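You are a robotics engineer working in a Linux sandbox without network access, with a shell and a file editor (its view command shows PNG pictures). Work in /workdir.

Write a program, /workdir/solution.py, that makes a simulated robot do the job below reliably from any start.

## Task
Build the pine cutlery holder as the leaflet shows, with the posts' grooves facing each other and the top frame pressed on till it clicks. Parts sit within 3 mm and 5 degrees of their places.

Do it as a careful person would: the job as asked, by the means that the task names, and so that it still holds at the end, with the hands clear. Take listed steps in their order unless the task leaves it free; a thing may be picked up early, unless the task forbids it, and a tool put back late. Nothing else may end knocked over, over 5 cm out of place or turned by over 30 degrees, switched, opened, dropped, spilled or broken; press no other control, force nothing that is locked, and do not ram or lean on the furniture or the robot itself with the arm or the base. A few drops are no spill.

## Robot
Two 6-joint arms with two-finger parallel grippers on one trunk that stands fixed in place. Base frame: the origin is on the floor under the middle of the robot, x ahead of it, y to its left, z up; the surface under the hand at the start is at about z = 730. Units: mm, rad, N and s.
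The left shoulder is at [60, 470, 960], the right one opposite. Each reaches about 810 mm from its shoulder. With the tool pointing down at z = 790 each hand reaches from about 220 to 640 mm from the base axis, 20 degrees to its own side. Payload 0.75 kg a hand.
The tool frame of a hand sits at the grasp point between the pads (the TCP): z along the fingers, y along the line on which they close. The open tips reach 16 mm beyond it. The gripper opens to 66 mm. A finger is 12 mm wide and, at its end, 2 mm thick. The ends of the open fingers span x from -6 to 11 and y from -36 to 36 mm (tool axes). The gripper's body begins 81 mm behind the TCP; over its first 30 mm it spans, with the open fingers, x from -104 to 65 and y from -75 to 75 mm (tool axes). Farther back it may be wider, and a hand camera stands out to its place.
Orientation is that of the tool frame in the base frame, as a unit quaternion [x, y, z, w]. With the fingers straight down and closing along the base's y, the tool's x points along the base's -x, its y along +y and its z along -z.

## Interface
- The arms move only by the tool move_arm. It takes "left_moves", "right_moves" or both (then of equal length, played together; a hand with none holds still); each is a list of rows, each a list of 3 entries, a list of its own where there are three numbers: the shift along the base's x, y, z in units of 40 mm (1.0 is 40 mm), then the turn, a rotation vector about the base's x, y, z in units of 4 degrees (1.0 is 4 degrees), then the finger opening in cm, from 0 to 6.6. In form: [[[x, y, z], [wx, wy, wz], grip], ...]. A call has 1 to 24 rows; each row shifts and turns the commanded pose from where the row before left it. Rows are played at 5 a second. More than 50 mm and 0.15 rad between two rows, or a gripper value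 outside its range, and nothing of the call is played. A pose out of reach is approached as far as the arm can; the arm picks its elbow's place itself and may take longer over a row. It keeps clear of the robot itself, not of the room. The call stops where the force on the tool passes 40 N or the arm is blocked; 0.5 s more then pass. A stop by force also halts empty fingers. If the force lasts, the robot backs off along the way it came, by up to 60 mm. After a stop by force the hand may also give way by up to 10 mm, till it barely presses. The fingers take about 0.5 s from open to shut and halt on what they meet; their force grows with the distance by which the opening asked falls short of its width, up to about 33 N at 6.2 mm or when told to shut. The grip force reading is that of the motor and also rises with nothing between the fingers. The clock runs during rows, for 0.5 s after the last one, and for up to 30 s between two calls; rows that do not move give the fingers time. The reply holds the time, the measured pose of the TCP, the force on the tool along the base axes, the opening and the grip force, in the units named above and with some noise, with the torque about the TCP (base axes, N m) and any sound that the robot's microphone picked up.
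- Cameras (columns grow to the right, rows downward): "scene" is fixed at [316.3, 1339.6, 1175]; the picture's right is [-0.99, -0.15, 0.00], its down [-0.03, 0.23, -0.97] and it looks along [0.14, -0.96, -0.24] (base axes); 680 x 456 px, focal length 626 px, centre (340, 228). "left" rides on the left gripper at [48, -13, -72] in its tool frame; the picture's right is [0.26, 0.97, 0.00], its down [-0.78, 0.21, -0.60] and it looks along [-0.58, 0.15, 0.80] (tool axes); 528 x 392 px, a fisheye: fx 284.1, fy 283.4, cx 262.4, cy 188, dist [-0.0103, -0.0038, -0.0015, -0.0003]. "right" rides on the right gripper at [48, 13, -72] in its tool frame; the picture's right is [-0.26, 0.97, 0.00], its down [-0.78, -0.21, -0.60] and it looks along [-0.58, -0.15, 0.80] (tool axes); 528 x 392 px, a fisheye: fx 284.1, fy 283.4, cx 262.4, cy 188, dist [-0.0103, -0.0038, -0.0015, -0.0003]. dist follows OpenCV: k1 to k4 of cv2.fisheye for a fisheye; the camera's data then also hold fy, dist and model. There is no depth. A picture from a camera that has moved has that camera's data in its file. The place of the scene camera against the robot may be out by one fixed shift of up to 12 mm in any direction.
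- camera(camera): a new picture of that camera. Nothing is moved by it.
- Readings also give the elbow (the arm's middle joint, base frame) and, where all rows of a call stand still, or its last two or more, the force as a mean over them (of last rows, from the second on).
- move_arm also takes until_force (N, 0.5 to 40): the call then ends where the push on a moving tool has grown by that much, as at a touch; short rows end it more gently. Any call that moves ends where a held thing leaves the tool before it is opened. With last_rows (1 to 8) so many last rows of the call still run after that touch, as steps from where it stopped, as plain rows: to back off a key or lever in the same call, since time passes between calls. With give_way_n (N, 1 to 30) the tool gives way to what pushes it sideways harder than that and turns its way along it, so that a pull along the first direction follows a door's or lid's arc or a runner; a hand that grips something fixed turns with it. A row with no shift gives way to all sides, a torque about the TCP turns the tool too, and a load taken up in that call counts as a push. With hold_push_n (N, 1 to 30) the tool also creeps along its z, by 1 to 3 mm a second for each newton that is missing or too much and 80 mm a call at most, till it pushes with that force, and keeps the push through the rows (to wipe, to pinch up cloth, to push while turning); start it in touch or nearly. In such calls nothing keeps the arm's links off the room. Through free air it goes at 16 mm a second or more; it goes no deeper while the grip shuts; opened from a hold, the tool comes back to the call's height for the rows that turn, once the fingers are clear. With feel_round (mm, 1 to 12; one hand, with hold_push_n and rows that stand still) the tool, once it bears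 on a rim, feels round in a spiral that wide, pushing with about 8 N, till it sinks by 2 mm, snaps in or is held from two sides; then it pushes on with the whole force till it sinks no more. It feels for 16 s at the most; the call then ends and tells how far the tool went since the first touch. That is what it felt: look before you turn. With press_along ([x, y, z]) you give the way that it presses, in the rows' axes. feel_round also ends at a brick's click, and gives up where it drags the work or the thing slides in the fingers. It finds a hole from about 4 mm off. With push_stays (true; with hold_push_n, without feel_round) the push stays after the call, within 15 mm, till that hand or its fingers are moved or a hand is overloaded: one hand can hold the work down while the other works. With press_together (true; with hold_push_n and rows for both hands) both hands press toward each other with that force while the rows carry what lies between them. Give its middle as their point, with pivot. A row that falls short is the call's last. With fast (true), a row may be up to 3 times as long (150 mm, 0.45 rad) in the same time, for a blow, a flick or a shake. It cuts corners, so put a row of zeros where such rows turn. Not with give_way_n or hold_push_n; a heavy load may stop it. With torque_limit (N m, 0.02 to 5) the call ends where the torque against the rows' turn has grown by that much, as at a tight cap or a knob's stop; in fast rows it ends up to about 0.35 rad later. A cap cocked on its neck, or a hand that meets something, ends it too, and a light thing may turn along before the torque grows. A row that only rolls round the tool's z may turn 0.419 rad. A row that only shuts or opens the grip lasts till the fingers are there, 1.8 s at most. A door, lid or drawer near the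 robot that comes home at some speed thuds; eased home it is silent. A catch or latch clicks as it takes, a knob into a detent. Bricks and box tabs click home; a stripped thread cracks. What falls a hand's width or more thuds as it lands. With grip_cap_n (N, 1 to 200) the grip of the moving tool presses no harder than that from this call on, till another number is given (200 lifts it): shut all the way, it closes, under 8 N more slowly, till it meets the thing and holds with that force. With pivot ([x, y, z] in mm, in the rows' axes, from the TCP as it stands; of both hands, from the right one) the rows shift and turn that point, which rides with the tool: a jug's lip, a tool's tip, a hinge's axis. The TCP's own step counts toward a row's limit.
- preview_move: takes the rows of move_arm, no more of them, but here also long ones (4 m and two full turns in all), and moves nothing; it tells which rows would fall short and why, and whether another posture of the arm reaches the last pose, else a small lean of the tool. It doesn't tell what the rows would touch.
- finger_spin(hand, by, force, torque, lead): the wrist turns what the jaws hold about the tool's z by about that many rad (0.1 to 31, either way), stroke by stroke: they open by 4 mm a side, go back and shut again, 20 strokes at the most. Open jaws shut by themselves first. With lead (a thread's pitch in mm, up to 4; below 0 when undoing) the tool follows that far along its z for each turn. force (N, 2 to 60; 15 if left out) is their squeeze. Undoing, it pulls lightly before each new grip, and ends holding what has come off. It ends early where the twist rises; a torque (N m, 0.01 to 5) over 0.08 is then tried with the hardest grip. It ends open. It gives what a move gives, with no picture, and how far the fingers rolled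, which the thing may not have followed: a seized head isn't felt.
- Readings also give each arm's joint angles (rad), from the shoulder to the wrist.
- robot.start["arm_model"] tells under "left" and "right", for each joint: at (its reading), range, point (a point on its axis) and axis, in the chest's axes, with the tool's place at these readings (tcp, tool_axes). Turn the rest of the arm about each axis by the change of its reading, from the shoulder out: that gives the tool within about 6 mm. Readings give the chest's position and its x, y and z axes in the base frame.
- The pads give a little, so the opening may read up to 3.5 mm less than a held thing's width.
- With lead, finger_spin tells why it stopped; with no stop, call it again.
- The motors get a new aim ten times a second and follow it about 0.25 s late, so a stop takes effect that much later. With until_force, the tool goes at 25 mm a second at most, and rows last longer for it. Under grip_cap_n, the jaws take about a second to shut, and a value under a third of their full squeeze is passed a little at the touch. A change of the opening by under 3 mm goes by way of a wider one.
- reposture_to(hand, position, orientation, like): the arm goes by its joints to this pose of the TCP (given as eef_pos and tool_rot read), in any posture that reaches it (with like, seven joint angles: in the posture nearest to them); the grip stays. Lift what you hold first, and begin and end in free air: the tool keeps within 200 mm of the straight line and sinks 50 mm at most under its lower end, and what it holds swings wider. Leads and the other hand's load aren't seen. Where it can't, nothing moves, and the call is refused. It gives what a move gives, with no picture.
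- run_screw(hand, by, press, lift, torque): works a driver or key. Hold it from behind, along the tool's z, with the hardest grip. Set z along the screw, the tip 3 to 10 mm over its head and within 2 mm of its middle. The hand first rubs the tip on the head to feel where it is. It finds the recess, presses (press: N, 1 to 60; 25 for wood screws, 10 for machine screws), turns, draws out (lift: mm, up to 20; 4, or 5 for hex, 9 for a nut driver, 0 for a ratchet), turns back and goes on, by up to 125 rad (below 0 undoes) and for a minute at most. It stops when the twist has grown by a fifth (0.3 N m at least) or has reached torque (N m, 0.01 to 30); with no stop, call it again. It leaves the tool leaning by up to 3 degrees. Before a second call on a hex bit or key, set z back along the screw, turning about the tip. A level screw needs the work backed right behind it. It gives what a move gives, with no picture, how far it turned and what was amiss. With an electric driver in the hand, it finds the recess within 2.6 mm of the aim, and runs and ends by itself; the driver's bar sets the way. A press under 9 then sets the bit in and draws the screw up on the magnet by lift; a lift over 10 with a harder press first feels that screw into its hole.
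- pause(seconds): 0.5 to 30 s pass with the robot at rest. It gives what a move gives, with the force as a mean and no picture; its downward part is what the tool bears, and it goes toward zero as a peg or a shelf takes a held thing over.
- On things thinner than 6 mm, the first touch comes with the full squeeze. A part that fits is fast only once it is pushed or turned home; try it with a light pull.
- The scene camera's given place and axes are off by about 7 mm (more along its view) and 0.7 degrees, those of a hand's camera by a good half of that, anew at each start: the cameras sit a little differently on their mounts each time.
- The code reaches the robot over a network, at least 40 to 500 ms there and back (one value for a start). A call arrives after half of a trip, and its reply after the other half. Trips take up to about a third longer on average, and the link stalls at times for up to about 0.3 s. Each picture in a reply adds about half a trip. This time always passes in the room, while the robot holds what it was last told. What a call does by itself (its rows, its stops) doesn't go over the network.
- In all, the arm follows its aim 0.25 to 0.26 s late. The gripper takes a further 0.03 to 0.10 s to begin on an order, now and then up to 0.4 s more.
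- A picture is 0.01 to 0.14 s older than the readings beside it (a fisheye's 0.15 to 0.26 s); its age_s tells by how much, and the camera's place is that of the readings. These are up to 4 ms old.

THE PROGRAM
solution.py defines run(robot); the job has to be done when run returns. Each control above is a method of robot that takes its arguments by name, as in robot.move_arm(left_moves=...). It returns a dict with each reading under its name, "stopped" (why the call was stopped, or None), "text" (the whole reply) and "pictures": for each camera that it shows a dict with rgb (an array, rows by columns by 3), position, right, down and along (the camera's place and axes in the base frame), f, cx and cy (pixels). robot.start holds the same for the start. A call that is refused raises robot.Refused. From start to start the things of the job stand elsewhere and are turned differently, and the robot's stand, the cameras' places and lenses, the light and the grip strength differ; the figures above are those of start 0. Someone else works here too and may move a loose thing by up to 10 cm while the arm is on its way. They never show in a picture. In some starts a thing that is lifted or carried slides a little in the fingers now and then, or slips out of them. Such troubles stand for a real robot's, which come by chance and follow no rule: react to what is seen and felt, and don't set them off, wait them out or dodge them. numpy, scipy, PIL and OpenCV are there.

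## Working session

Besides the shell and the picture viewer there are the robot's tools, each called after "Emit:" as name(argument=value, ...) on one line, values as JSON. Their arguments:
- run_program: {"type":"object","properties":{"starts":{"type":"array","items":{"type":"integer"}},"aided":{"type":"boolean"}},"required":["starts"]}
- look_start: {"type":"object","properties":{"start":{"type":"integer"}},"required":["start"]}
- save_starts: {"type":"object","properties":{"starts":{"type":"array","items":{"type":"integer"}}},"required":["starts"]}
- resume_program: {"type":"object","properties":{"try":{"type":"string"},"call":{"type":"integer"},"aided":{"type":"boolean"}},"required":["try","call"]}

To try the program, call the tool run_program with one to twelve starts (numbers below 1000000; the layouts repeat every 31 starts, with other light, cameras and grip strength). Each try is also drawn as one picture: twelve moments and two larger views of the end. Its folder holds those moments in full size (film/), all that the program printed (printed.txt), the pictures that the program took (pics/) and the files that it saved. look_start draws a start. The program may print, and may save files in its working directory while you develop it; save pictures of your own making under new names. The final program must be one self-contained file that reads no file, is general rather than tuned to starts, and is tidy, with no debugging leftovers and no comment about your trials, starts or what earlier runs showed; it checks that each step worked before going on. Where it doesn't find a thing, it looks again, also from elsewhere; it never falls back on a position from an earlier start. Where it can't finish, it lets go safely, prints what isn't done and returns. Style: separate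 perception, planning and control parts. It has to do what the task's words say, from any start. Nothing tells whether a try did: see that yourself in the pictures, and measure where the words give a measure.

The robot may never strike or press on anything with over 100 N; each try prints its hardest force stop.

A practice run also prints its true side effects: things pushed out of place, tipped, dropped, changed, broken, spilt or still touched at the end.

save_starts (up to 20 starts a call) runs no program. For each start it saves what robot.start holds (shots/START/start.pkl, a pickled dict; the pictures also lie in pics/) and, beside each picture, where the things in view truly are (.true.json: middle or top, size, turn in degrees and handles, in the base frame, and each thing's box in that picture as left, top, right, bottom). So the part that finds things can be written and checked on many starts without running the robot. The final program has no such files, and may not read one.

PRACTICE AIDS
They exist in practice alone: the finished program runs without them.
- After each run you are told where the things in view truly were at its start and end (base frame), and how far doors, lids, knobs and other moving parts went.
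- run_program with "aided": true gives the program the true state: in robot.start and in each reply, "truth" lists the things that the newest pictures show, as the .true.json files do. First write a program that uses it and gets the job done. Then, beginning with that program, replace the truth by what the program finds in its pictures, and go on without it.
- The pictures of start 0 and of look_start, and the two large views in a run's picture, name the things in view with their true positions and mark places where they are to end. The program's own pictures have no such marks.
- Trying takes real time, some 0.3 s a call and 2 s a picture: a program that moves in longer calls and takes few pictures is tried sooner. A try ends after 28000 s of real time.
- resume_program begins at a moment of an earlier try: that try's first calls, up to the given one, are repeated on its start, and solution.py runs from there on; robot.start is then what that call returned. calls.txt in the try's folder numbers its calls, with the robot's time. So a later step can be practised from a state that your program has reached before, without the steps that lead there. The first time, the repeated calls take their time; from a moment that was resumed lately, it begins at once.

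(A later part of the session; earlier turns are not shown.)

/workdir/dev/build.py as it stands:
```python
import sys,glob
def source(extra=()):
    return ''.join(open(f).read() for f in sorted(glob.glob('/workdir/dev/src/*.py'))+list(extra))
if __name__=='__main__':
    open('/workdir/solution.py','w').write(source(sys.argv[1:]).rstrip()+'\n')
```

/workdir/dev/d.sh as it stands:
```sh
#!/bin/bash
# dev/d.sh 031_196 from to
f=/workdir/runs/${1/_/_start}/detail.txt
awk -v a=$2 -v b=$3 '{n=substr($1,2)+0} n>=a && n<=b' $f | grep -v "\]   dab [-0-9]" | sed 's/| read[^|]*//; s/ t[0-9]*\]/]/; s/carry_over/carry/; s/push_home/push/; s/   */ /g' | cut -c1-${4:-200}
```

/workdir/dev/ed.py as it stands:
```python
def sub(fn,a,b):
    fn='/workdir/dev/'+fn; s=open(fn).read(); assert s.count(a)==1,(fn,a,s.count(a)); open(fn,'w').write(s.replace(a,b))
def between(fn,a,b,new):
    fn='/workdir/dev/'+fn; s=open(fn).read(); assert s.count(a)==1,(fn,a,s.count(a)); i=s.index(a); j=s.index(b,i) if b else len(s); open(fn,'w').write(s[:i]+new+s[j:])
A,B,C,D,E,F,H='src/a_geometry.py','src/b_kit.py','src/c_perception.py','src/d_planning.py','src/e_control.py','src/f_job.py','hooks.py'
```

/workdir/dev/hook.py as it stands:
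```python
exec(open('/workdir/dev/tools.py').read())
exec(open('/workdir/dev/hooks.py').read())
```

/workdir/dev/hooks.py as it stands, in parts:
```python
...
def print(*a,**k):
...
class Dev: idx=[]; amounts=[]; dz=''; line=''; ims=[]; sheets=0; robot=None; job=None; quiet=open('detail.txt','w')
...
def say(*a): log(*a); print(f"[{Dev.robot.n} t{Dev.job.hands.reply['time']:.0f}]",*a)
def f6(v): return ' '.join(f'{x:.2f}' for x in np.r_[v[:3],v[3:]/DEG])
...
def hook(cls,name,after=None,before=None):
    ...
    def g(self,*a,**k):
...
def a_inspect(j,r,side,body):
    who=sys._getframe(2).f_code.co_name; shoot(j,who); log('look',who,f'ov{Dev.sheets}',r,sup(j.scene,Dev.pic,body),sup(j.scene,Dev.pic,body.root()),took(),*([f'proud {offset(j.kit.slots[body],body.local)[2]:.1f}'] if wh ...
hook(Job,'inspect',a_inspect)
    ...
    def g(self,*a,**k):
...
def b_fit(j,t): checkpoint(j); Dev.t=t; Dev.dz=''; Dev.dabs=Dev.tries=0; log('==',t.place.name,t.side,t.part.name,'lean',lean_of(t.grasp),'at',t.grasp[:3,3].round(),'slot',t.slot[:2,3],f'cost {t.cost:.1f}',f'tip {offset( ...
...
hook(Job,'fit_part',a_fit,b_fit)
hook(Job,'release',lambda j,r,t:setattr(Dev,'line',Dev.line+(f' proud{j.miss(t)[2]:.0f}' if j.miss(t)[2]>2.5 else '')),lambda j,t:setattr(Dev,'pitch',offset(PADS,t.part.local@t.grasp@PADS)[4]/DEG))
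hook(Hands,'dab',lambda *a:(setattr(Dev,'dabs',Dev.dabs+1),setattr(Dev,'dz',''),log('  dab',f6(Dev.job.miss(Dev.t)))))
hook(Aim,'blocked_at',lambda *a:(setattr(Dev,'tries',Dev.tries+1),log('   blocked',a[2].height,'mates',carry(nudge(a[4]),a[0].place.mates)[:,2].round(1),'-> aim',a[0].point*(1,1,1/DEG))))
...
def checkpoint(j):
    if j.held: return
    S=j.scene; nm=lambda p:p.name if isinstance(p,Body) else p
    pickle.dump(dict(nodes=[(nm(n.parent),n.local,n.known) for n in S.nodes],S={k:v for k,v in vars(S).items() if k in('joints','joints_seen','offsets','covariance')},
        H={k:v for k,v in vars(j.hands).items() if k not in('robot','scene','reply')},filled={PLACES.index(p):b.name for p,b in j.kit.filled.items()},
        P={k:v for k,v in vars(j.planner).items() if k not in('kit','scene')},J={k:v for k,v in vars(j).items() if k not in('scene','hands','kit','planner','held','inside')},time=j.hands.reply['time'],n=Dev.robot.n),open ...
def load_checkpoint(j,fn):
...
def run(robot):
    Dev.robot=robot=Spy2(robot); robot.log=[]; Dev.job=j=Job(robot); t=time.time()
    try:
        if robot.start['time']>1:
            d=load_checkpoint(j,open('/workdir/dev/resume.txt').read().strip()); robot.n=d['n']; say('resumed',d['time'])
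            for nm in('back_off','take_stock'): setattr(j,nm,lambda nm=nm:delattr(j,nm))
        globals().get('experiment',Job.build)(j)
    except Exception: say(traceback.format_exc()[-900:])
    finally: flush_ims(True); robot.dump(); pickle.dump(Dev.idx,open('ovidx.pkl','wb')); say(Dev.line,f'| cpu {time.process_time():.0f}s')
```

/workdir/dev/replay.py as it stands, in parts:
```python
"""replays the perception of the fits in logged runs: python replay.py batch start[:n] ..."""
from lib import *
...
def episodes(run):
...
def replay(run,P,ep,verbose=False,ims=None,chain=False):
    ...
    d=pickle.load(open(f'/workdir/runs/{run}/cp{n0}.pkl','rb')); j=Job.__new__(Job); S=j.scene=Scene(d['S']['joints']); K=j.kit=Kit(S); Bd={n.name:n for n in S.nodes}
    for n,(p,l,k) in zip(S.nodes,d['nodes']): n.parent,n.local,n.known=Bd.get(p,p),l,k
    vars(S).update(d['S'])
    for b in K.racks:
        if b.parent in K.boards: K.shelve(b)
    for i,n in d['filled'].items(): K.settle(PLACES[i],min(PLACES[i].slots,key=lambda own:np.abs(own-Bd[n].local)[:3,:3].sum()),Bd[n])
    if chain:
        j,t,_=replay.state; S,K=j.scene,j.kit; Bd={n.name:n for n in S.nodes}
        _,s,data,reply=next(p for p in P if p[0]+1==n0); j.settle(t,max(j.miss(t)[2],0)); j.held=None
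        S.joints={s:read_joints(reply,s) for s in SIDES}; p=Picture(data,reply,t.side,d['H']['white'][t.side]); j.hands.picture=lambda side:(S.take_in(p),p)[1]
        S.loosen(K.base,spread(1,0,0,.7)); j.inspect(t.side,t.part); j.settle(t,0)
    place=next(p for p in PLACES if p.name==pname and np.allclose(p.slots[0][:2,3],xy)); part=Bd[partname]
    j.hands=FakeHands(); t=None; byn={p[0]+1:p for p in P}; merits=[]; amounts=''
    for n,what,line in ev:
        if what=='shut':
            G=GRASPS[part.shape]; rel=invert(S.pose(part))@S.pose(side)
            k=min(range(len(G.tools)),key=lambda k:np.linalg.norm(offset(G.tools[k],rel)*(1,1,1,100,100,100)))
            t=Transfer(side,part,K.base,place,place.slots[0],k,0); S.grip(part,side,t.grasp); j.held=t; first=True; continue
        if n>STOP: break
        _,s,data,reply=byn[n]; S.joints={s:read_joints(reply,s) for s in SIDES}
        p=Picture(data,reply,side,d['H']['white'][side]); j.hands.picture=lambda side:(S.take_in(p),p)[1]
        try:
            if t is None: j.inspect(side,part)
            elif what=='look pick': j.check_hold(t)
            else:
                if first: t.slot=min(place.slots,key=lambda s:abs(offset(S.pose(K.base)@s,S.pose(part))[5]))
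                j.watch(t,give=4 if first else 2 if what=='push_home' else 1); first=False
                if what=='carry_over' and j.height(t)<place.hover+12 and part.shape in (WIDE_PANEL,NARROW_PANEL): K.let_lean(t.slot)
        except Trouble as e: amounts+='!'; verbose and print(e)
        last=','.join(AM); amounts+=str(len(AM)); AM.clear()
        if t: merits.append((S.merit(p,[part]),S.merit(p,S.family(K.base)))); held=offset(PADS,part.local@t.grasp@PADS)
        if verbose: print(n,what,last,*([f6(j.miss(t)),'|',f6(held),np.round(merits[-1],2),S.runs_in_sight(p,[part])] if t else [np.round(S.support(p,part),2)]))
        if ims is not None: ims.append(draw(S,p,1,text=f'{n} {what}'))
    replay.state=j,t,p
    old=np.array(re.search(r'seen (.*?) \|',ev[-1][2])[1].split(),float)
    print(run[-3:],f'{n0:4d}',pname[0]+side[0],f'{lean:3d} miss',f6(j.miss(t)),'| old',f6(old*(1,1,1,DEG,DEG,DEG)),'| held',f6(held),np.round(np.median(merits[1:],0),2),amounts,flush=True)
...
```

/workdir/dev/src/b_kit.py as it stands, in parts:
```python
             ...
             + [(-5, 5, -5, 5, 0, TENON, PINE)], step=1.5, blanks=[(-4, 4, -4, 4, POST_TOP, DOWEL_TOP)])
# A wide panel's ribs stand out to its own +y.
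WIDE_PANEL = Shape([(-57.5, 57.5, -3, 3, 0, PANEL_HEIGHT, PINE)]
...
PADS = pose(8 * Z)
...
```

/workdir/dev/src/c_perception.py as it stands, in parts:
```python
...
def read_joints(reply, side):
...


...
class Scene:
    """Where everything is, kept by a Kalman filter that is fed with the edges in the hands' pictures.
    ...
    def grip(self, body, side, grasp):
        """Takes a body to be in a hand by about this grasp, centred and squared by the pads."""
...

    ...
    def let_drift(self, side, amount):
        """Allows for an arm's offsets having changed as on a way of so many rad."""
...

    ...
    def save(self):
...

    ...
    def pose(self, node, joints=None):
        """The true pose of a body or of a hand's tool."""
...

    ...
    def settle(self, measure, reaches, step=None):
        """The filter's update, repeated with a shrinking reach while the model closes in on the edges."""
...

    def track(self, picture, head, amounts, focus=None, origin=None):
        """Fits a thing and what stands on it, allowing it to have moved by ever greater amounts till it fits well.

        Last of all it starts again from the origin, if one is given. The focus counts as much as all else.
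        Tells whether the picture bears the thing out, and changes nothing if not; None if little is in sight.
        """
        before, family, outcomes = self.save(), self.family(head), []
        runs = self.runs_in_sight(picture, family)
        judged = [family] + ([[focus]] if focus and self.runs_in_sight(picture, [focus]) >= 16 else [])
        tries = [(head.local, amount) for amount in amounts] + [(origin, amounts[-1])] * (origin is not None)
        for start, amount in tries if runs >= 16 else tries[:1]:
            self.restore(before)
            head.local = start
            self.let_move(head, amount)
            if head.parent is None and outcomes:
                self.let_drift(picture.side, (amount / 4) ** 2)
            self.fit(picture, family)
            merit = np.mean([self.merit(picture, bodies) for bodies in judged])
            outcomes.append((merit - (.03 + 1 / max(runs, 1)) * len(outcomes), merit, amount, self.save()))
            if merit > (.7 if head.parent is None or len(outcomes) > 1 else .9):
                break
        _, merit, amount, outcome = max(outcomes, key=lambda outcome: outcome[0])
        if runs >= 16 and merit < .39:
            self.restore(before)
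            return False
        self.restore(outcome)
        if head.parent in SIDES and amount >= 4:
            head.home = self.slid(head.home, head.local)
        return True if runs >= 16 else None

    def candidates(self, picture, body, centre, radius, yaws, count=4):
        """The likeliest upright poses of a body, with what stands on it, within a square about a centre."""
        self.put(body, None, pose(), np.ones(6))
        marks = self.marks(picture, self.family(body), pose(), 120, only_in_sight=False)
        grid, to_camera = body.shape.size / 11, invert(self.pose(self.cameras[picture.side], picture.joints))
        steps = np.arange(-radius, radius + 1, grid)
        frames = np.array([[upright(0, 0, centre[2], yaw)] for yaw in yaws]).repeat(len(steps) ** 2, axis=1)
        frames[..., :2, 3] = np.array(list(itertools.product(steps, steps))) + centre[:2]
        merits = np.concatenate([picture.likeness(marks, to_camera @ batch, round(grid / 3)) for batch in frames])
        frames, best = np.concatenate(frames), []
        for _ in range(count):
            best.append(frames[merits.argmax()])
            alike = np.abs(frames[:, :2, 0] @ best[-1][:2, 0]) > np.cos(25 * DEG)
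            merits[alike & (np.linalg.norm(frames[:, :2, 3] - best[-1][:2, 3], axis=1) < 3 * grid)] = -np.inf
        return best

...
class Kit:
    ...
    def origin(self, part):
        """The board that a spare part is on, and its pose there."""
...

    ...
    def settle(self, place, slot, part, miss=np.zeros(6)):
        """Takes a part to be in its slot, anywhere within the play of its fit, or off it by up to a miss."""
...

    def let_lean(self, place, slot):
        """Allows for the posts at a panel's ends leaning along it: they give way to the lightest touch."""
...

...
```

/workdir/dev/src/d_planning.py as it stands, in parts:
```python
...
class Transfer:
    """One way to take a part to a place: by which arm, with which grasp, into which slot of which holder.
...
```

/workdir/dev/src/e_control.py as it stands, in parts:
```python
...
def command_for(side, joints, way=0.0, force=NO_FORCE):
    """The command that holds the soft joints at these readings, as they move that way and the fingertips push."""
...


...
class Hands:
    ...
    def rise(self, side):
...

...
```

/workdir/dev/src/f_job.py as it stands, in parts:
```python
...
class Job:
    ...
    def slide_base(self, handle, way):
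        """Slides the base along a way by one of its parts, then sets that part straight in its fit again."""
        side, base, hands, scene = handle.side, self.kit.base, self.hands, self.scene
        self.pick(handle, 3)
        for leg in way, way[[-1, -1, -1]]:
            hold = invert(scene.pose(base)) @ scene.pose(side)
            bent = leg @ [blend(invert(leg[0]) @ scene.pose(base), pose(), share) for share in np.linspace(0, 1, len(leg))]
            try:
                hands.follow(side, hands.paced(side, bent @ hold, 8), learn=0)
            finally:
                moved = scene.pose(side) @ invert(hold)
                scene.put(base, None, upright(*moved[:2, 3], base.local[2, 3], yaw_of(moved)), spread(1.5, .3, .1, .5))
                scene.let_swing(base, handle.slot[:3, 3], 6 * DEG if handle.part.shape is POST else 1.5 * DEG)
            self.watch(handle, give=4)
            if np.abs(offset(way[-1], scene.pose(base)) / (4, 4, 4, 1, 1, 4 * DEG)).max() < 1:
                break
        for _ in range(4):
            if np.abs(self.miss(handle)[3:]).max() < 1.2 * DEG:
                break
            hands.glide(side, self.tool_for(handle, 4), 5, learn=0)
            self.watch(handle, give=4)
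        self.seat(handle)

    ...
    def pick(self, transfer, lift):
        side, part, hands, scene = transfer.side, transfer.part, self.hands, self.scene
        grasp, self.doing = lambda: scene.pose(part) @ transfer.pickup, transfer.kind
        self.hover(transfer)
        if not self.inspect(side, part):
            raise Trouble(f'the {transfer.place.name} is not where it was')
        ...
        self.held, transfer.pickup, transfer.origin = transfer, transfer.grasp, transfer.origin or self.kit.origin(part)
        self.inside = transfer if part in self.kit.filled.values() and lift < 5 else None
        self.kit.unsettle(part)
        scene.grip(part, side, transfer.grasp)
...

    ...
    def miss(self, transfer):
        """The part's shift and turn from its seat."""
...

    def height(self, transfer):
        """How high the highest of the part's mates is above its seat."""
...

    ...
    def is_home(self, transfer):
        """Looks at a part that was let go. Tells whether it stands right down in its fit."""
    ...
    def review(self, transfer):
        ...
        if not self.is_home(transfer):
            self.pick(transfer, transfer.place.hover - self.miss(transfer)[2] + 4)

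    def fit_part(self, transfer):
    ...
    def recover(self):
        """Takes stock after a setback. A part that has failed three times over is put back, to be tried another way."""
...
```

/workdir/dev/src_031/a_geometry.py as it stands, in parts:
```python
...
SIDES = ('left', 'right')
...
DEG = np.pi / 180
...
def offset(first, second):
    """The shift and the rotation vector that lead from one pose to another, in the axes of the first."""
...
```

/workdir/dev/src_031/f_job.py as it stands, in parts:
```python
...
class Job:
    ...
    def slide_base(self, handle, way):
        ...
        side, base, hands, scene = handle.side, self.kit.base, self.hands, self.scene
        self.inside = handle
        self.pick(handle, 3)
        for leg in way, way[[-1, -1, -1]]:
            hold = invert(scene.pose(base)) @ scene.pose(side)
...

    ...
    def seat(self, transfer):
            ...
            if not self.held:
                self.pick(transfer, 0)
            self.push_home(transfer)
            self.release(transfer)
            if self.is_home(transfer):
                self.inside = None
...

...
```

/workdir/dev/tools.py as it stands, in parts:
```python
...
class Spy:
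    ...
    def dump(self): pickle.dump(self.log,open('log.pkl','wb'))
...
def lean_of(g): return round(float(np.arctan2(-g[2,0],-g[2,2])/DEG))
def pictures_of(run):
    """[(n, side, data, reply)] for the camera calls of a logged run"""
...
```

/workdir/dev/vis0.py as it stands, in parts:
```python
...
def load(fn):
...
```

```bash
cd /workdir/dev; python - <<'EOF'
from ed import *
sub(F,"        self.inside = transfer if part in self.kit.filled.values() and lift < 5 else None\n","")
sub(F,"        self.pick(handle, 3)\n","        self.inside = handle\n        self.pick(handle, 3)\n")
sub(F,"            self.pick(transfer, transfer.place.hover - self.miss(transfer)[2] + 4)\n","            self.pick(transfer, 0)\n            self.inside = None\n            self.hands.rise(transfer.side)\n")
sub(H,"who=sys._getframe(2).f_code.co_name; shoot","who=sys._getframe(2).f_code.co_name.replace('is_home','release'); shoot")
sub(H,"f'proud {offset(j.kit.slots[body],body.local)[2]:.1f}'","f'pitch {offset(j.kit.slots[body],body.local)[4]/DEG:.1f} proud {offset(j.kit.slots[body],body.local)[2]:.1f}'")
between(H,"hook(Job,'release'","hook(Hands,'dab'","""hook(Job,'is_home',lambda j,r,t:setattr(Dev,'line',Dev.line+('' if r else f' proud{j.miss(t)[2]:.0f}')))
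hook(Job,'let_go',None,lambda j,t:setattr(Dev,'pitch',offset(PADS,t.part.local@t.grasp@PADS)[4]/DEG))
hook(Hands,'wiggle',lambda *a:(setattr(Dev,'dz','wiggle'),setattr(Dev,'line',Dev.line+' W')))
""")
sub(H,"if k not in('kit','scene')},J={k:v for k,v in vars(j).items() if k not in('scene','hands','kit','planner','held','inside')}","if k not in('kit','scene','failures')},J={k:v for k,v in vars(j).items() if k not in('scene','hands','kit','planner','held','inside','doing')}")
sub('replay.py',"j.settle(t,max(j.miss(t)[2],0))","j.settle(t,j.miss(t)*(0,0,1,0,1,0))")
sub('replay.py',"j.settle(t,0)","j.settle(t)")
sub('replay.py',"K.let_lean(t.slot)","K.let_lean(t.place,t.slot)")
EOF
cat lib.py | head -20; (python t21.py 1 $(seq 0 15) > /tmp/p1.txt 2>&1 &  python t21.py 1 $(seq 16 30) > /tmp/p2.txt 2>&1; wait); cat /tmp/p1.txt /tmp/p2.txt
```

```text
"""dev: all of src in this namespace, plus drawing and truth helpers"""
import glob as _g, pickle, json, sys, time
for _f in sorted(_g.glob('/workdir/dev/src/*.py')): exec(compile(open(_f).read(),_f,'exec'))
exec(open('/workdir/dev/tools.py').read())
 0 Pl10 cl5 cl10 cl0 cl0 wl0 wl0 [Sl0w(369,38,90)] er0 [Sl0w(406,15,-175)] er5 dr-15 tr15  worst 1.1 (6s)
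 1 Pr10 Pr-10 cl5 cl15 cr15 [Sr0c(364,-90,-95)] cl5 wl10 [Sr0w(396,-63,-5)] wl15 er5 er-5 dr0 tr0  worst 1.6 (7s)
 2 cl5 [Sl5c(344,-19,-7)] cl5 cl5 cl20 wl0 wl10 er-5 er5 dr0 tr0  worst 1.3 (4s)
 3 cl5 [Sl-5c(289,28,-89)] cl5 cl0 cl0 wl0 wl0 er-5 [Sl0e(318,32,-24)] er5 dr5 tr5  worst 0.3 (6s)
 4 cl0 cl0 cl0 cl0 wl0 wl0 er0 [Sl0e(307,-10,-176)] er5 dr0 tr0  worst 0.3 (4s)
 5 Pr10 cl10 [Sr0c(387,-100,-81)] cl5 cl10 cr15 wl15 wl20 er0 er-5 dr-5 tr0  worst 2.3 (4s)
 6 Pr30 Pr30 cl5 [Sr5c(368,-66,79)] cl0 cl15 cr20 [Sr0c(361,-65,96)] wl5 wl10 er0 er-5 dr-5 tr0  worst 0.9 (7s)
 7 Pr40 Pl30 cl0 [Sl0c(340,23,105)] cl10 cl10 cl0 wl0 wl0 er0 er-15 dr5 tr5  worst 1.2 (7s)
 8 Pr30 Pr10 Pl10 Pl30 Pl10 Pl20 Pr10 Pl20 cl20 [Sr25c(454,1,112)] cl0 cl0 [Sr10c(434,-48,-85)] cl5 wl10 wl25 er-5 er-10 dr5 tr0  worst 2.4 (11s)
 9 cl5 [Sl5c(276,-35,90)] cl0 cl5 cl15 wl0 wl0 er0 er-5 dr-5 tr0  worst 0.7 (4s)
10 cr0 [Sr0c(298,-55,-4)] cl5 cl0 cl15 wl0 wr20 er-5 er-20 dr-5 tr0  worst 2.9 (4s)
11 cl0 cl15 cl0 cl15 wl0 wl0 er5 er-15 dr5 tr10  worst 0.9 (3s)
12 cl5 cl0 cl0 cl0 wl0 wl0 [Sl0w(314,21,173)] er0 er5 dr0 tr0  worst 0.4 (5s)
13 Pr20 cl10 [Sr0c(369,-61,87)] cl0 cl15 cr25 wl5 wl30 er-5 er5 dr-5 tr0  worst 3.2 (6s)
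14 Pl30 Pl30 cl5 cl0 cl0 cl20 wl0 wl5 er-10 el25 dr25 tr20  worst 1.7 (4s)
15 Pr0 cl5 cl0 [Sl0c(306,10,-3)] cl0 cl5 wl0 wl0 er-5 er-10 dr0 tr0  worst 0.5 (5s)
16 Pr20 Pr0 cl5 [Sr0c(382,-69,-105)] cl0 cl15 cr20 wl5 wl30T6 er-5 er5 dr-5 tr0  worst 8.3 (7s)
17 Pl30 Pl20 Pl10 Pl10 Pl20 Pl10 Pl20 Pl10 cl10 [Sl10c(435,75,81)] cl0 cl0 cl15 wl0 wl5 [Sl0w(428,44,87)] er-10 [Sl5w(462,27,172)] er-15 dr-30 tr25  worst 3.6 (14s)
18 Pl10 cl0 cl0 cl10 cl0 wl0 wl5 er0 er-20 dr5 tr0  worst 1.3 (4s)
19 Pl10 Pl10 cl0 cl0 cl20 cl20 wl5 wl5 er30 [Sl0w(462,30,-6)] er-15 dr-30 tr25  worst 3.6 (6s)
20 cl0 cl0 cl0 cl10 wl0 wl0 er5 el10 dr-10 tr10  worst 1.1 (3s)
21 Pr0 Pr20 Pr0 Pr40 cl15 [Sr10c(439,-82,-82)] cl10 cl15 [Sr0c(431,-77,93)] cl10 [Sr0c(437,-74,98)] wl30 [Sr0w(453,-55,-3)] wl25 er0 [Sr0e(453,-144,-2)] er5 dr0 tr0  worst 2.8 (8s)
22 Pr0 cl5 cl10 cl0 cr10 wl0 [Sr0w(328,-60,-72)] wl5 er0 er-5 dr-5 tr0  worst 0.4 (4s)
23 Pr0 Pr10 cl5 cl0 cl10 cr15 wl0 wl10 er0 er-5 dr-5 tr0  worst 1.4 (4s)
24 Pr40 cl30 [Sr30c(432,-4,-80)] cl5 cl0 cl25 wl5 wl20 er5 [Sr0w(438,-51,-1)] er0 dr-10 tr5  worst 2.7 (5s)
25 Pl30 cl0 cl0 cl10 cl25 wl0 wl5 er0 er5 dr0 tr0  worst 1.8 (4s)
26 Pl30 cl0 cl10 cl0 cl20 wl5 wl0 er-5 [Sr0e(315,13,142)] er5 dr0 tr0  worst 1.2 (5s)
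27 Pr10 cl5 cr5 cl20 cr20 [Sr0c(320,-82,94)] wl5 wl10 er-5 er-5 dr-5 tr0  worst 1.1 (6s)
28 cl15 [Sr0c(281,-90,-92)] cl5 cr5 cr20 wl5 wl10 er-5 er-5 dr-5 tr-5  worst 1.2 (5s)
29 cl5 [Sl-5c(285,0,86)] cl5 cl0 cl10 wl0 wl0 er-5 er-10 dr-5 tr0  worst 0.7 (4s)
30 Pr0 cl5 cl0 [Sr0c(356,-45,-80)] cl0 cl0 wl0 wl10 er-5 er-10 dr-5 tr0  worst 0.9 (5s)
```

```bash
cd /workdir/dev; cat > t45.py <<'EOF'
# compares retry penalties for held panels
import replay as R, sys, inspect, textwrap
from replay import *
import lib
pen=float(sys.argv[1])
src=open('/workdir/dev/src/c_perception.py').read(); i=src.index('    def track('); k=src.index('    def candidates(')
code=textwrap.dedent(src[i:k]).replace("(.03 + 1 / max(runs, 1)) * len(outcomes)",f"(.03 + 1 / max(runs, 1)) * len(outcomes) - {pen} * (head.parent in SIDES and len(outcomes) > 0)")
ns=dict(vars(lib)); exec(code,ns); Scene.track=ns['track']
w=Job.watch; trace=[]
def watch(j,t,give=1.0):
    try: w(j,t,give)
    finally: trace.append(np.r_[j.height(t),offset(PADS,t.part.local@t.grasp@PADS),j.miss(t)])
Job.watch=watch; out={}
for st in sys.argv[2:]:
    run=f'031_start{st}'; P=pictures_of(run)
    for ep in episodes(run):
        if ep[1]=='wide panel':
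            trace.clear(); replay(run,P,ep); out[st,ep[0]]=np.array(trace)
pickle.dump(out,open(f'/tmp/t45_{pen}.pkl','wb'))
EOF
S="188 189 195 197 198 201 204 206 208 211 212"; (python t45.py 0 $S > /tmp/p1.txt 2>&1 &  python t45.py .06 $S > /tmp/p2.txt 2>&1; wait); paste -d'\n' /tmp/p1.txt /tmp/p2.txt | sed 's/| old[^|]*//' | cut -c1-170
```

```text
188  180 wl   0 miss  -1.4  -0.7  -0.9  -0.6   0.8   0.2 | held   0.5   0.2  -0.2  -1.6  -0.8  -0.1 [0.88 0.82] 1123333333333333233
188  180 wl   0 miss  -1.4  -0.7  -0.9  -0.6   0.8   0.2 | held   0.5   0.2  -0.2  -1.6  -0.8  -0.1 [0.88 0.82] 1123333333333333233
188  227 wl  10 miss   1.7  -0.7   0.1  -0.3  -0.8   0.1 | held  -0.9   0.1   0.5  -0.1   0.3   0.1 [0.88 0.88] 11132332333233323222
188  227 wl  10 miss   1.7  -0.7   0.1  -0.3  -0.8   0.1 | held  -0.9   0.1   0.5  -0.1   0.3   0.1 [0.88 0.88] 11132332333233323222
189  180 wl   0 miss  -2.6  -1.0  -0.2  -0.2   1.7   0.5 | held  -1.1   0.1  -0.5   0.1  -1.0   0.3 [0.86 0.84] 112333333323322
189  180 wl   0 miss  -1.8   0.4   0.2   0.9  -0.6   0.9 | held  -3.3  -0.1  -1.8   1.4   1.5  -0.1 [0.88 0.84] 112333334333363
189  215 wl   0 miss   0.2   0.2  -0.8  -0.2   0.1   0.0 | held  -0.2   0.1  -0.0  -0.2   0.8   0.3 [0.88 0.86] 111333223332322
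189  215 wl   0 miss   0.2   0.2  -0.8  -0.2   0.1   0.0 | held  -0.2   0.1  -0.0  -0.2   0.8   0.3 [0.88 0.86] 111333223332322
195  202 wl   0 miss  -1.9   0.5   0.9   0.4   0.9  -0.3 | held  -0.0  -0.1   0.6  -0.7   2.6   0.4 [0.78 0.82] 112333333333553
195  202 wl   0 miss  -1.9   0.5   0.9   0.4   0.9  -0.3 | held  -0.0  -0.1   0.6  -0.7   2.6   0.4 [0.78 0.82] 112333333333553
195  237 wl   5 miss   1.5  -1.2  -0.9  -0.5  -0.8  -0.5 | held  -0.3   0.1   2.2   0.0   4.1  -0.0 [0.92 0.87] 11113222222222222
195  237 wl   5 miss   1.5  -1.2  -0.9  -0.5  -0.8  -0.5 | held  -0.3   0.1   2.2   0.0   4.1  -0.0 [0.92 0.87] 11113222222222222
197  173 wl   0 miss  -2.7   0.6  -1.1   0.3   1.0  -0.1 | held  -1.2   0.2   1.2   0.1  -1.4   0.2 [0.8  0.83] 11233333333333335333
197  173 wl   0 miss  -2.7   0.6  -1.1   0.3   1.0  -0.1 | held  -1.2   0.2   1.2   0.1  -1.4   0.2 [0.8  0.83] 11233333333333335333
197  220 wl   0 miss   0.6  -0.9   2.2  -1.1  -3.6   0.1 | held  -1.7   0.4   2.4   0.0   2.8  -0.2 [0.8  0.87] 11233333333333333333
197  220 wl   0 miss  -1.0  -1.0   2.9  -1.0  -3.2   0.1 | held  -0.7   0.2   1.4  -0.1   3.2  -0.2 [0.78 0.86] 11233333333333333333
198  145 wl   0 miss   3.7  -0.5   0.6  -0.2  -0.9   0.1 | held  -1.3  -0.2   0.5  -0.5  -0.2   0.3 [0.84 0.87] 111333333333333
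198  145 wl   0 miss   1.9  -0.8  -0.1  -0.5  -0.1   0.2 | held  -0.4  -0.1   0.8  -0.2   0.5   0.2 [0.84 0.87] 111333333333333
198  182 wl   0 miss  -1.5   0.6  -0.7   0.6   1.1   0.1 | held  -1.5   0.4   2.7   0.1   3.9   0.1 [0.84 0.84] 11233333333333
198  182 wl   0 miss  -1.5   0.6  -0.7   0.6   1.1   0.1 | held  -1.5   0.4   2.7   0.1   3.9   0.1 [0.84 0.84] 11233333333333
201  177 wl   0 miss  -2.5  -0.3   0.2  -0.6   1.5  -0.3 | held   0.4   0.0  -1.2  -0.9  -0.7   0.5 [0.78 0.8 ] 1143333333333333
201  177 wl   0 miss  -2.1  -0.0  -0.3  -0.2   1.3  -0.0 | held   0.4   0.2  -0.8  -0.5  -0.4   0.2 [0.76 0.8 ] 1143333333333333
201  214 wl   5 miss   3.0   1.0   1.6   0.5  -1.4   0.6 | held   0.5   0.1  -3.8  -0.8   4.3   0.1 [0.86 0.82] 1112333333333333322
201  214 wl   5 miss   6.3   0.6   2.1   0.5  -2.9  -0.0 | held  -0.9   0.1  -3.0  -0.7   2.7   0.6 [0.77 0.82] 1112333333333333222
204  201 wl   0 miss  -2.5   0.5  -1.1   0.2   1.2  -0.1 | held  -0.8   0.2   1.4  -0.2  -1.6   0.0 [0.88 0.82] 112333333333223322
204  201 wl   0 miss  -0.9   0.2  -0.2  -0.0   0.4  -0.0 | held  -0.0   0.1   0.1  -0.4  -0.9  -0.0 [0.86 0.82] 112333333333223323
204  243 wl   0 miss   0.7  -4.2  87.1  -1.7   0.0  -0.1 | held  -0.2   0.5   0.0  -0.8  -0.6   0.0 [0.84 0.88] 11133333333333
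204  243 wl   0 miss  -0.0  -5.4  86.8  -2.5   0.5  -0.1 | held   0.0   0.2   0.1   0.0  -0.1  -0.0 [0.83 0.89] 11133333333333
206  158 wl   0 miss   1.8  -0.9  -0.9  -0.6  -2.5  -0.1 | held   2.3   0.1   3.0   0.1  -2.5   0.2 [0.89 0.89] 1113323333333322223
206  158 wl   0 miss   1.8  -0.9  -0.9  -0.6  -2.5  -0.1 | held   2.3   0.1   3.0   0.1  -2.5   0.2 [0.89 0.89] 1113323333333322223
206  205 wl   0 miss  -2.4   0.2  -1.1   0.5   1.3   0.1 | held  -0.0   0.3   0.9   0.0  -1.3   0.2 [0.83 0.86] 111233333333322
206  205 wl   0 miss  -0.2   0.2   0.3   0.3   0.1   0.2 | held   0.7   0.1  -1.0  -0.1  -0.0   0.1 [0.82 0.86] 111233333333333
208  277 wl   0 miss  -1.9  -0.3   0.7   0.0   1.3   0.5 | held  -0.7   0.2  -1.2  -0.5  -1.3   0.1 [0.83 0.79] 111233333333335323
208  277 wl   0 miss  -1.9  -0.3   0.7   0.0   1.3   0.5 | held  -0.7   0.2  -1.2  -0.5  -1.3   0.1 [0.83 0.79] 111233333333335323
208  322 wl  10 miss   1.6  -0.5  -0.0  -0.5  -0.4   0.5 | held  -0.8   0.1   0.5  -0.2   0.2   0.1 [0.9  0.84] 11112233322222323332233333222222
208  322 wl  10 miss   1.6  -0.5  -0.0  -0.5  -0.4   0.5 | held  -0.8   0.1   0.5  -0.2   0.2   0.1 [0.9  0.84] 11112233322222323332233333222222
211  351 wl   0 miss   5.3   1.4   0.9   0.1  -3.0   1.3 | held  -0.5  -0.0  -0.7  -1.2  -3.1   0.3 [0.79 0.91] 111333333333333333353
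211  351 wl   0 miss   0.6  -1.1  -0.3  -0.6  -0.2  -0.3 | held   0.7  -0.2  -0.8  -0.3  -0.3   0.0 [0.79 0.92] 111333333333333333434
211  402 wl   0 miss  -1.2  -0.2   1.0  -0.4   0.6  -0.1 | held   1.5  -0.1  -0.7  -1.1  -1.6   0.1 [0.87 0.81] 111233333322343
211  402 wl   0 miss  -0.7   0.6  -0.2   0.2   0.0  -0.1 | held   1.3  -0.1   0.2  -0.4  -1.0   0.0 [0.84 0.81] 111233333333343
212  178 wl   5 miss  -1.6  -0.4  -0.7  -0.3   0.7  -0.1 | held   1.0   0.3   1.0  -0.3  -1.7  -0.0 [0.81 0.89] 11233333333333343333333333333333
212  178 wl   5 miss  -2.8  -0.5  -1.3  -0.3   1.1  -0.2 | held   0.5   0.5   2.0  -0.3  -2.2   0.1 [0.79 0.89] 11233333333333433333333333333333
212  249 wl   0 miss   1.8   0.3  -2.2  -0.3  -0.9   0.1 | held  -2.5   0.5   3.8  -0.3   4.9   0.4 [0.79 0.84] 111243535333333333
212  249 wl   0 miss   1.6   0.2  -1.9  -0.3  -1.1   0.1 | held  -2.2   0.4   3.5  -0.3   4.7   0.4 [0.79 0.84] 111243535333333333
```

```bash
cd /workdir/dev; sed -e "s|^w=Job.watch; trace=\[\]|def lm2(S,b,a):\n    AM.append('x')\n    if b.parent in SIDES: S.covariance[b.slot,b.slot]+=S.slip(b,np.minimum(a,(99,4,99,4,99,4))*SLIP)\n    else: R._lm(S,b,a)\nScene.let_move=lm2\nw=Job.watch; trace=[]|" -e "s|t45_|t46_|" t45.py > t46.py;  S="188 189 195 197 198 201 204 206 208 211 212"; (python t46.py 0.0 $S > /tmp/p3.txt 2>&1 &  python t46.py .05 $S > /tmp/p4.txt 2>&1; wait); python - <<'EOF'
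import pickle,numpy as np
D={n:pickle.load(open(f'/tmp/{n}.pkl','rb')) for n in ('t45_0.0','t45_0.06','t46_0.0','t46_0.05')}
tot={n:[] for n in D}
for k in D['t45_0.0']:
    print(k,end=' ')
    for n,d in D.items():
        m=d[k][-1,7:]; print('|',' '.join(f'{x:5.1f}' for x in (m[0],m[2],m[4]*57.3)),end=' ')
        if k not in(('197',220),('204',243)): tot[n].append((m[0],m[2],m[4]*57.3))
    print()
for n,v in tot.items(): print(n,np.sqrt(np.mean(np.square(v),0)).round(2),np.median(np.abs(v),0).round(2))
EOF
```

```text
('188', 180) |  -1.4  -0.9   0.8 |  -1.4  -0.9   0.8 |  -1.4  -0.6   1.1 |  -0.7  -1.2   0.6 
('188', 227) |   1.7   0.1  -0.8 |   1.7   0.1  -0.8 |   1.7   0.1  -0.8 |   1.7   0.1  -0.8 
('189', 180) |  -2.6  -0.2   1.7 |  -1.8   0.2  -0.6 |  -2.2  -0.2   1.2 |  -2.3  -0.1   1.4 
('189', 215) |   0.2  -0.8   0.1 |   0.2  -0.8   0.1 |   0.2  -0.8   0.1 |   0.2  -0.8   0.1 
('195', 202) |  -1.9   0.9   0.9 |  -1.9   0.9   0.9 |  -1.9   0.7   0.9 |  -1.6   1.2   0.9 
('195', 237) |   1.5  -0.9  -0.8 |   1.5  -0.9  -0.8 |   1.5  -0.9  -0.8 |   1.5  -0.9  -0.8 
('197', 173) |  -2.7  -1.1   1.0 |  -2.7  -1.1   1.0 |  -1.8  -1.0   0.4 |  -0.4   0.3  -0.1 
('197', 220) |   0.6   2.2  -3.6 |  -1.0   2.9  -3.2 |   0.4   2.1  -3.7 |  -0.2   2.3  -3.3 
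('198', 145) |   3.7   0.6  -0.9 |   1.9  -0.1  -0.1 |   1.9  -0.1  -0.1 |   1.9  -0.1  -0.1 
('198', 182) |  -1.5  -0.7   1.1 |  -1.5  -0.7   1.1 |  -1.1  -0.6   0.8 |  -1.1  -0.6   0.8 
('201', 177) |  -2.5   0.2   1.5 |  -2.1  -0.3   1.3 |  -1.3  -1.2   0.2 |  -2.2  -0.3   1.3 
('201', 214) |   3.0   1.6  -1.4 |   6.3   2.1  -2.9 |   3.4   0.4  -1.2 |   3.0   1.4  -1.4 
('204', 201) |  -2.5  -1.1   1.2 |  -0.9  -0.2   0.4 |  -2.4  -1.1   1.1 |  -0.9  -0.2   0.4 
('204', 243) |   0.7  87.1   0.0 |  -0.0  86.8   0.5 |   1.6  87.2  -0.5 |   0.2  86.9   0.1 
('206', 158) |   1.8  -0.9  -2.5 |   1.8  -0.9  -2.5 |   1.6  -0.8  -2.4 |   1.6  -0.8  -2.4 
('206', 205) |  -2.4  -1.1   1.3 |  -0.2   0.3   0.1 |  -2.3  -1.1   1.3 |  -2.3  -1.1   1.3 
('208', 277) |  -1.9   0.7   1.3 |  -1.9   0.7   1.3 |  -1.9   0.7   1.3 |  -1.9   0.7   1.3 
('208', 322) |   1.6  -0.0  -0.4 |   1.6  -0.0  -0.4 |   1.6  -0.0  -0.4 |   1.6  -0.0  -0.4 
('211', 351) |   5.3   0.9  -3.0 |   0.6  -0.3  -0.2 |   7.6   0.6  -4.2 |   7.6   0.6  -4.2 
('211', 402) |  -1.2   1.0   0.6 |  -0.7  -0.2   0.0 |  -1.9   0.7   1.8 |  -0.9  -0.5   0.1 
('212', 178) |  -1.6  -0.7   0.7 |  -2.8  -1.3   1.1 |  -2.7  -1.4   1.1 |  -0.6  -0.2   0.3 
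('212', 249) |   1.8  -2.2  -0.9 |   1.6  -1.9  -1.1 |   0.8  -1.9  -0.5 |  -0.2  -1.6   0.1 
t45_0.0 [2.37 0.97 1.3 ] [1.82 0.89 0.94]
t45_0.06 [2.15 0.89 1.14] [1.67 0.7  0.79]
t46_0.0 [2.51 0.87 1.42] [1.81 0.68 0.96]
t46_0.05 [2.31 0.79 1.34] [1.59 0.58 0.8 ]
```

```bash
cd /workdir/dev; python - <<'EOF'
from ed import *
sub(C,"            outcomes.append((merit - (.03 + 1 / max(runs, 1)) * len(outcomes), merit, amount, self.save()))\n",
"            handicap = (.03 + 1 / max(runs, 1)) * len(outcomes) + .05 * bool(outcomes and head.parent in SIDES)\n            outcomes.append((merit - handicap, merit, amount, self.save()))\n")
EOF
cat x7.py; grep -n "\] == " ../runs/031_start197/detail.txt | sed -n 5,7p; sed -n '266,272p' ../runs/031_start197/calls.txt | cut -c1-120; ./d.sh 031_197 255 272 170
```

```text
exec(open('/workdir/dev/hook.py').read())
def experiment(j):
    t=j.planner.plan_step(j.kit.steps_left()[0])[0]; b_fit(j,t); H=j.hands; s=t.side
    j.pick(t); j.carry_over(t); aim=Aim(t.place)
    c=H.dab_command(s,j.tool_for(t,t.place.hover))
    for k in range(8):
        H.dab(s,c); j.watch(t); m=j.miss(t)
        if aim.worst(m[[0,1,5]])<.6: break
        c=j.corrected(t,raised(c,.6*(14-m[2])),j.scene.pose(s),aim.point)
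    for k in range(16):
        H.shift_height(s,-2); j.watch(t); say(f'h {j.height(t):.1f}',f6(j.miss(t)),H.reply[s+'_contact_force'],H.reply[s+'_eef_pos'])
        if H.upthrust(s)>22: break
    H.shift_height(s,10)
    j.release(t)
    top=j.scene.pose(j.kit.base)@t.slot
    j.view(s,top[:3,3],0,260); p=j.look(s,j.kit.base); say('seen',f6(offset(t.slot,t.part.local)))
    H.set_grip(s,0); tool=top@t.grasp@pose((0,0,-21))
    H.travel(s,raised(tool,20)); H.glide(s,raised(tool,6),6); j.look(s,j.kit.base)
    for k in range(16):
        H.shift_height(s,-2); say(H.reply[s+'_contact_force'],H.reply[s+'_eef_pos'],f6(offset(tool,j.scene.pose(s))))
        if H.upthrust(s)>33 or H.clicks: break
    H.shift_height(s,50,8); H.set_grip(s,66)
    j.view(s,top[:3,3],0,260); p=j.look(s,j.kit.base); say('seen',f6(offset(t.slot,t.part.local)))
107:[173 t273] == wide panel left part 5 lean 0 at [25.  0. 78.] slot [ 0. 37.] cost 0.2 tip [0. 0. 0.]
136:[220 t343] == wide panel left part 6 lean 0 at [-25.   0.  78.] slot [  0. -37.] cost 0.2 tip [0. 0. 0.]
182:[313 t489] == end panel right part 8 lean 5 at [ 8.  0. 78.] slot [62.  0.] cost 0.4 tip [0. 0. 0.]
266 418.8 s camera
267 420.5 s move_arm
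268 421.4 s move_arm
269 423.6 s move_arm
270 423.6 s camera
271 426.9 s move_arm
272 427.0 s camera
[256] push dz -8.0 h 76.6 seen 0.41 0.55 76.36 -0.08 -0.23 -0.23 | held -1.20 0.48 2.01 -0.62 5.63 -0.15 | F [ 1. -2. 3.] 0.82 0.89 b3,p0,p10
[258] push dz -14.0 h 62.5 seen 0.89 0.47 62.32 -0.02 -0.21 -0.34 | held -1.26 0.50 2.07 -0.60 5.56 -0.10 | F [-0. -2. 2.] 0.83 0.90 b3,p0,p10
[260] push dz -20.0 h 43.2 seen 1.49 0.32 43.17 -0.36 -0.06 -0.15 | held -1.30 0.41 2.05 -0.31 5.85 0.00 | F [ 1. -1. 2.] 0.78 0.86 b3,p0,p10
[262] push dz -20.0 h 25.2 seen 1.51 -0.83 24.73 -0.68 -0.51 -0.71 | held -1.40 0.29 2.02 -0.03 5.66 0.04 | F [ 1. -2. 3.] 0.86 0.78 b3,p0,p10
[264] push dz -20.0 h 10.6 seen 1.23 -0.79 9.71 -0.72 -0.89 -0.63 | held -1.49 0.26 2.04 -0.02 5.70 0.06 | F [ 0. -1. 8.] 0.85 0.78 b3,p0,p10
[266] push dz -14.1 h 10.0 seen 0.19 -2.01 4.41 -1.06 -5.78 -1.07 | held 1.27 0.04 0.79 0.16 0.64 0.30 | F [-4. 6. 18.] 0.85 0.76 b3,p0,p10,p35,p35
[270] look release ov9 True part 6:71/0.70/0.98 base:54/0.88/0.78 b0 proud 4.7
[272] look pick ov9 True part 6:71/0.74/0.97 base:44/0.89/0.75 b0
```

```bash
cd /workdir/dev; cat > x45.py <<'EOF'
def experiment(j):
    j.scene.joints={s:read_joints(Dev.robot.start,s) for s in SIDES}
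    for s in SIDES: j.hands.command[s]=command_for(s,j.scene.joints[s])
    place=LEAFLET[1][0]; part=j.kit.parts[6]; G=GRASPS[WIDE_PANEL]
    k=int(np.argmin([np.abs(g[:3,3]-(-25,0,78)).sum()+abs(lean_of(g))+1e3*0 for g in G.tools]))
    t=Transfer('left',part,j.kit.base,place,place.slots[0],k,0); b_fit(j,t)
    j.kit.settle(place,t.slot,part,np.array([0,0,4.4,0,-5.8*DEG,0])); j.inside=t; j.doing=t.kind; j.hands.grip['left']=28; t.origin=j.kit.origin(part)
    say('grasp vs hand',f6(offset(j.scene.pose(part)@t.grasp,j.scene.pose('left'))))
    j.scene.let_drift('left',2); say('home?',j.is_home(t),f6(j.miss(t)))
    del j.back_off, j.take_stock
    for _ in range(3):
        try: j.recover(); say('recovered',bool(j.held)); j.held and j.fit_part(j.held); break
        except Trouble as e: say('trouble',e)
EOF
echo /workdir/runs/031_start197/cp220.pkl > resume.txt; python build.py hook.py x45.py
```

```text
(no output)
```

Emit:
resume_program(try="031_start197", call=269)

```text
start 197: the program ran to its end; ended at 424 s after 0 calls; force stops 0; side effects: none; picture: runs/040_start197/film.png
truly, at the start (base frame, mm): pine base middle [379.0, 22.0, 740.0], turned 129.0 degrees; corner post middle [224.0, 390.0, 793.0], turned 0.0 degrees; corner post middle [224.0, 324.0, 793.0], turned -90.0 degrees; corner post middle [223.0, 258.0, 793.0], turned 180.0 degrees; corner post middle [223.0, 192.0, 793.0], turned 0.0 degrees; wide panel middle [306.0, 289.0, 782.0], turned 90.0 degrees; wide panel middle [391.0, 288.0, 782.0], turned 90.0 degrees; narrow panel middle [219.0, -164.0, 782.0], turned -93.0 degrees; narrow panel middle [304.0, -169.0, 782.0], turned -93.0 degrees; narrow panel middle [388.0, -173.0, 782.0], turned -93.0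 degrees; top frame middle [359.0, -309.0, 752.0], turned -111.0 degrees; post board middle [309.0, 289.0, 743.0], turned -90.0 degrees; panel board middle [300.0, -243.0, 743.0], turned -93.0 degrees; cup middle [564.0, -117.0, 767.0], turned -86.0 degrees; saucer middle [563.0, -100.0, 741.0], turned -90.0 degrees; silver sachet middle [537.0, 48.0, 733.0]
truly, at the end (base frame, mm): pine base middle [377.0, 26.0, 740.0], turned 129.0 degrees; corner post middle [307.0, 54.0, 792.0], turned -51.0 degrees; corner post middle [367.0, 98.0, 791.0], turned -141.0 degrees; corner post middle [445.0, 1.0, 791.0], turned 129.0 degrees; corner post middle [391.0, -50.0, 793.0], turned 39.0 degrees; wide panel middle [403.0, 48.0, 794.0], turned 129.0 degrees; wide panel middle [347.0, 8.0, 798.0], turned -52.0 degrees; narrow panel middle [219.0, -164.0, 782.0], turned -93.0 degrees; narrow panel middle [304.0, -169.0, 782.0], turned -93.0 degrees; narrow panel middle [388.0, -173.0, 782.0], turned -93.0 degrees; top frame middle [359.0, -309.0, 752.0], turned -111.0 degrees; silver sachet middle [537.0, 48.0, 733.0]; cup middle [564.0, -117.0, 767.0], turned -86.0 degrees; post board middle [309.0, 289.0, 743.0], turned -90.0 degrees; saucer middle [563.0, -100.0, 741.0], turned -90.0 degrees; panel board middle [300.0, -243.0, 743.0], turned -93.0 degrees
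[220 t424] resumed 342.9
[220 t424] Traceback (most recent call last):
  File "<string>", line 94, in run
  File "solution.py", line 2005, in experiment
    t=Transfer('left',part,j.kit.base,place,place.slots[0],k,0); b_fit(j,t)
                                                                 ~~~~~^^^^^
  File "<string>", line 54, in b_fit
  File "<string>", line 69, in checkpoint
AttributeError: Can't get local object 'run.<locals>.<lambda>'

[220 t424]  | cpu 1s
```

```bash
cd /workdir/dev; python - <<'EOF'
s=open('x45.py').read()
s=s.replace("    del j.back_off, j.take_stock\n","").replace("def experiment(j):\n","def experiment(j):\n    del j.recover\n")
open('x45.py','w').write(s)
from ed import *
sub(H,"for nm in('back_off','take_stock'): setattr","for nm in('recover',): setattr")
EOF
python build.py hook.py x45.py
```

```text
(no output)
```

Emit:
resume_program(try="031_start197", call=269)

```text
start 197: the program ran to its end; ended at 511 s after 57 calls; force stops 0; side effects: none; picture: runs/041_start197/film.png
truly, at the start (base frame, mm): pine base middle [379.0, 22.0, 740.0], turned 129.0 degrees; corner post middle [224.0, 390.0, 793.0], turned 0.0 degrees; corner post middle [224.0, 324.0, 793.0], turned -90.0 degrees; corner post middle [223.0, 258.0, 793.0], turned 180.0 degrees; corner post middle [223.0, 192.0, 793.0], turned 0.0 degrees; wide panel middle [306.0, 289.0, 782.0], turned 90.0 degrees; wide panel middle [391.0, 288.0, 782.0], turned 90.0 degrees; narrow panel middle [219.0, -164.0, 782.0], turned -93.0 degrees; narrow panel middle [304.0, -169.0, 782.0], turned -93.0 degrees; narrow panel middle [388.0, -173.0, 782.0], turned -93.0 degrees; top frame middle [359.0, -309.0, 752.0], turned -111.0 degrees;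 post board middle [309.0, 289.0, 743.0], turned -90.0 degrees; panel board middle [300.0, -243.0, 743.0], turned -93.0 degrees; cup middle [564.0, -117.0, 767.0], turned -86.0 degrees; saucer middle [563.0, -100.0, 741.0], turned -90.0 degrees; silver sachet middle [537.0, 48.0, 733.0]
truly, at the end (base frame, mm): pine base middle [373.0, 28.0, 740.0], turned 128.0 degrees; corner post middle [305.0, 55.0, 792.0], turned -52.0 degrees; corner post middle [364.0, 100.0, 791.0], turned -142.0 degrees; corner post middle [441.0, 2.0, 791.0], turned 129.0 degrees; corner post middle [383.0, -44.0, 791.0], turned 39.0 degrees; wide panel middle [400.0, 50.0, 794.0], turned 128.0 degrees; wide panel middle [346.0, 7.0, 794.0], turned -52.0 degrees; narrow panel middle [219.0, -164.0, 782.0], turned -93.0 degrees; narrow panel middle [304.0, -169.0, 782.0], turned -93.0 degrees; narrow panel middle [388.0, -173.0, 782.0], turned -93.0 degrees; top frame middle [359.0, -309.0, 752.0], turned -111.0 degrees; silver sachet middle [537.0, 48.0, 733.0]; cup middle [564.0, -117.0, 767.0], turned -86.0 degrees; saucer middle [563.0, -100.0, 741.0], turned -90.0 degrees; post board middle [309.0, 289.0, 743.0], turned -90.0 degrees; panel board middle [300.0, -243.0, 743.0], turned -93.0 degrees
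truly, parts that move: kettle lid turns from 0 (shut) to 82 (open) degrees: -0 at the start, -0 to -0 on the way, -0 at the end
[220 t424] resumed 342.9
[220 t424] grasp vs hand -0.39 0.18 -56.63 1.05 -3.41 0.88
[221 t424] home? False -0.14 -0.88 5.09 -0.51 -4.65 -0.02
[249 t476] recovered True
[277 t510]  proud5 proud5 wl0:2 | cpu 13s
```

```bash
cd /workdir/dev; python build.py hook.py; cp -r src src_042
```

```text
(no output)
```

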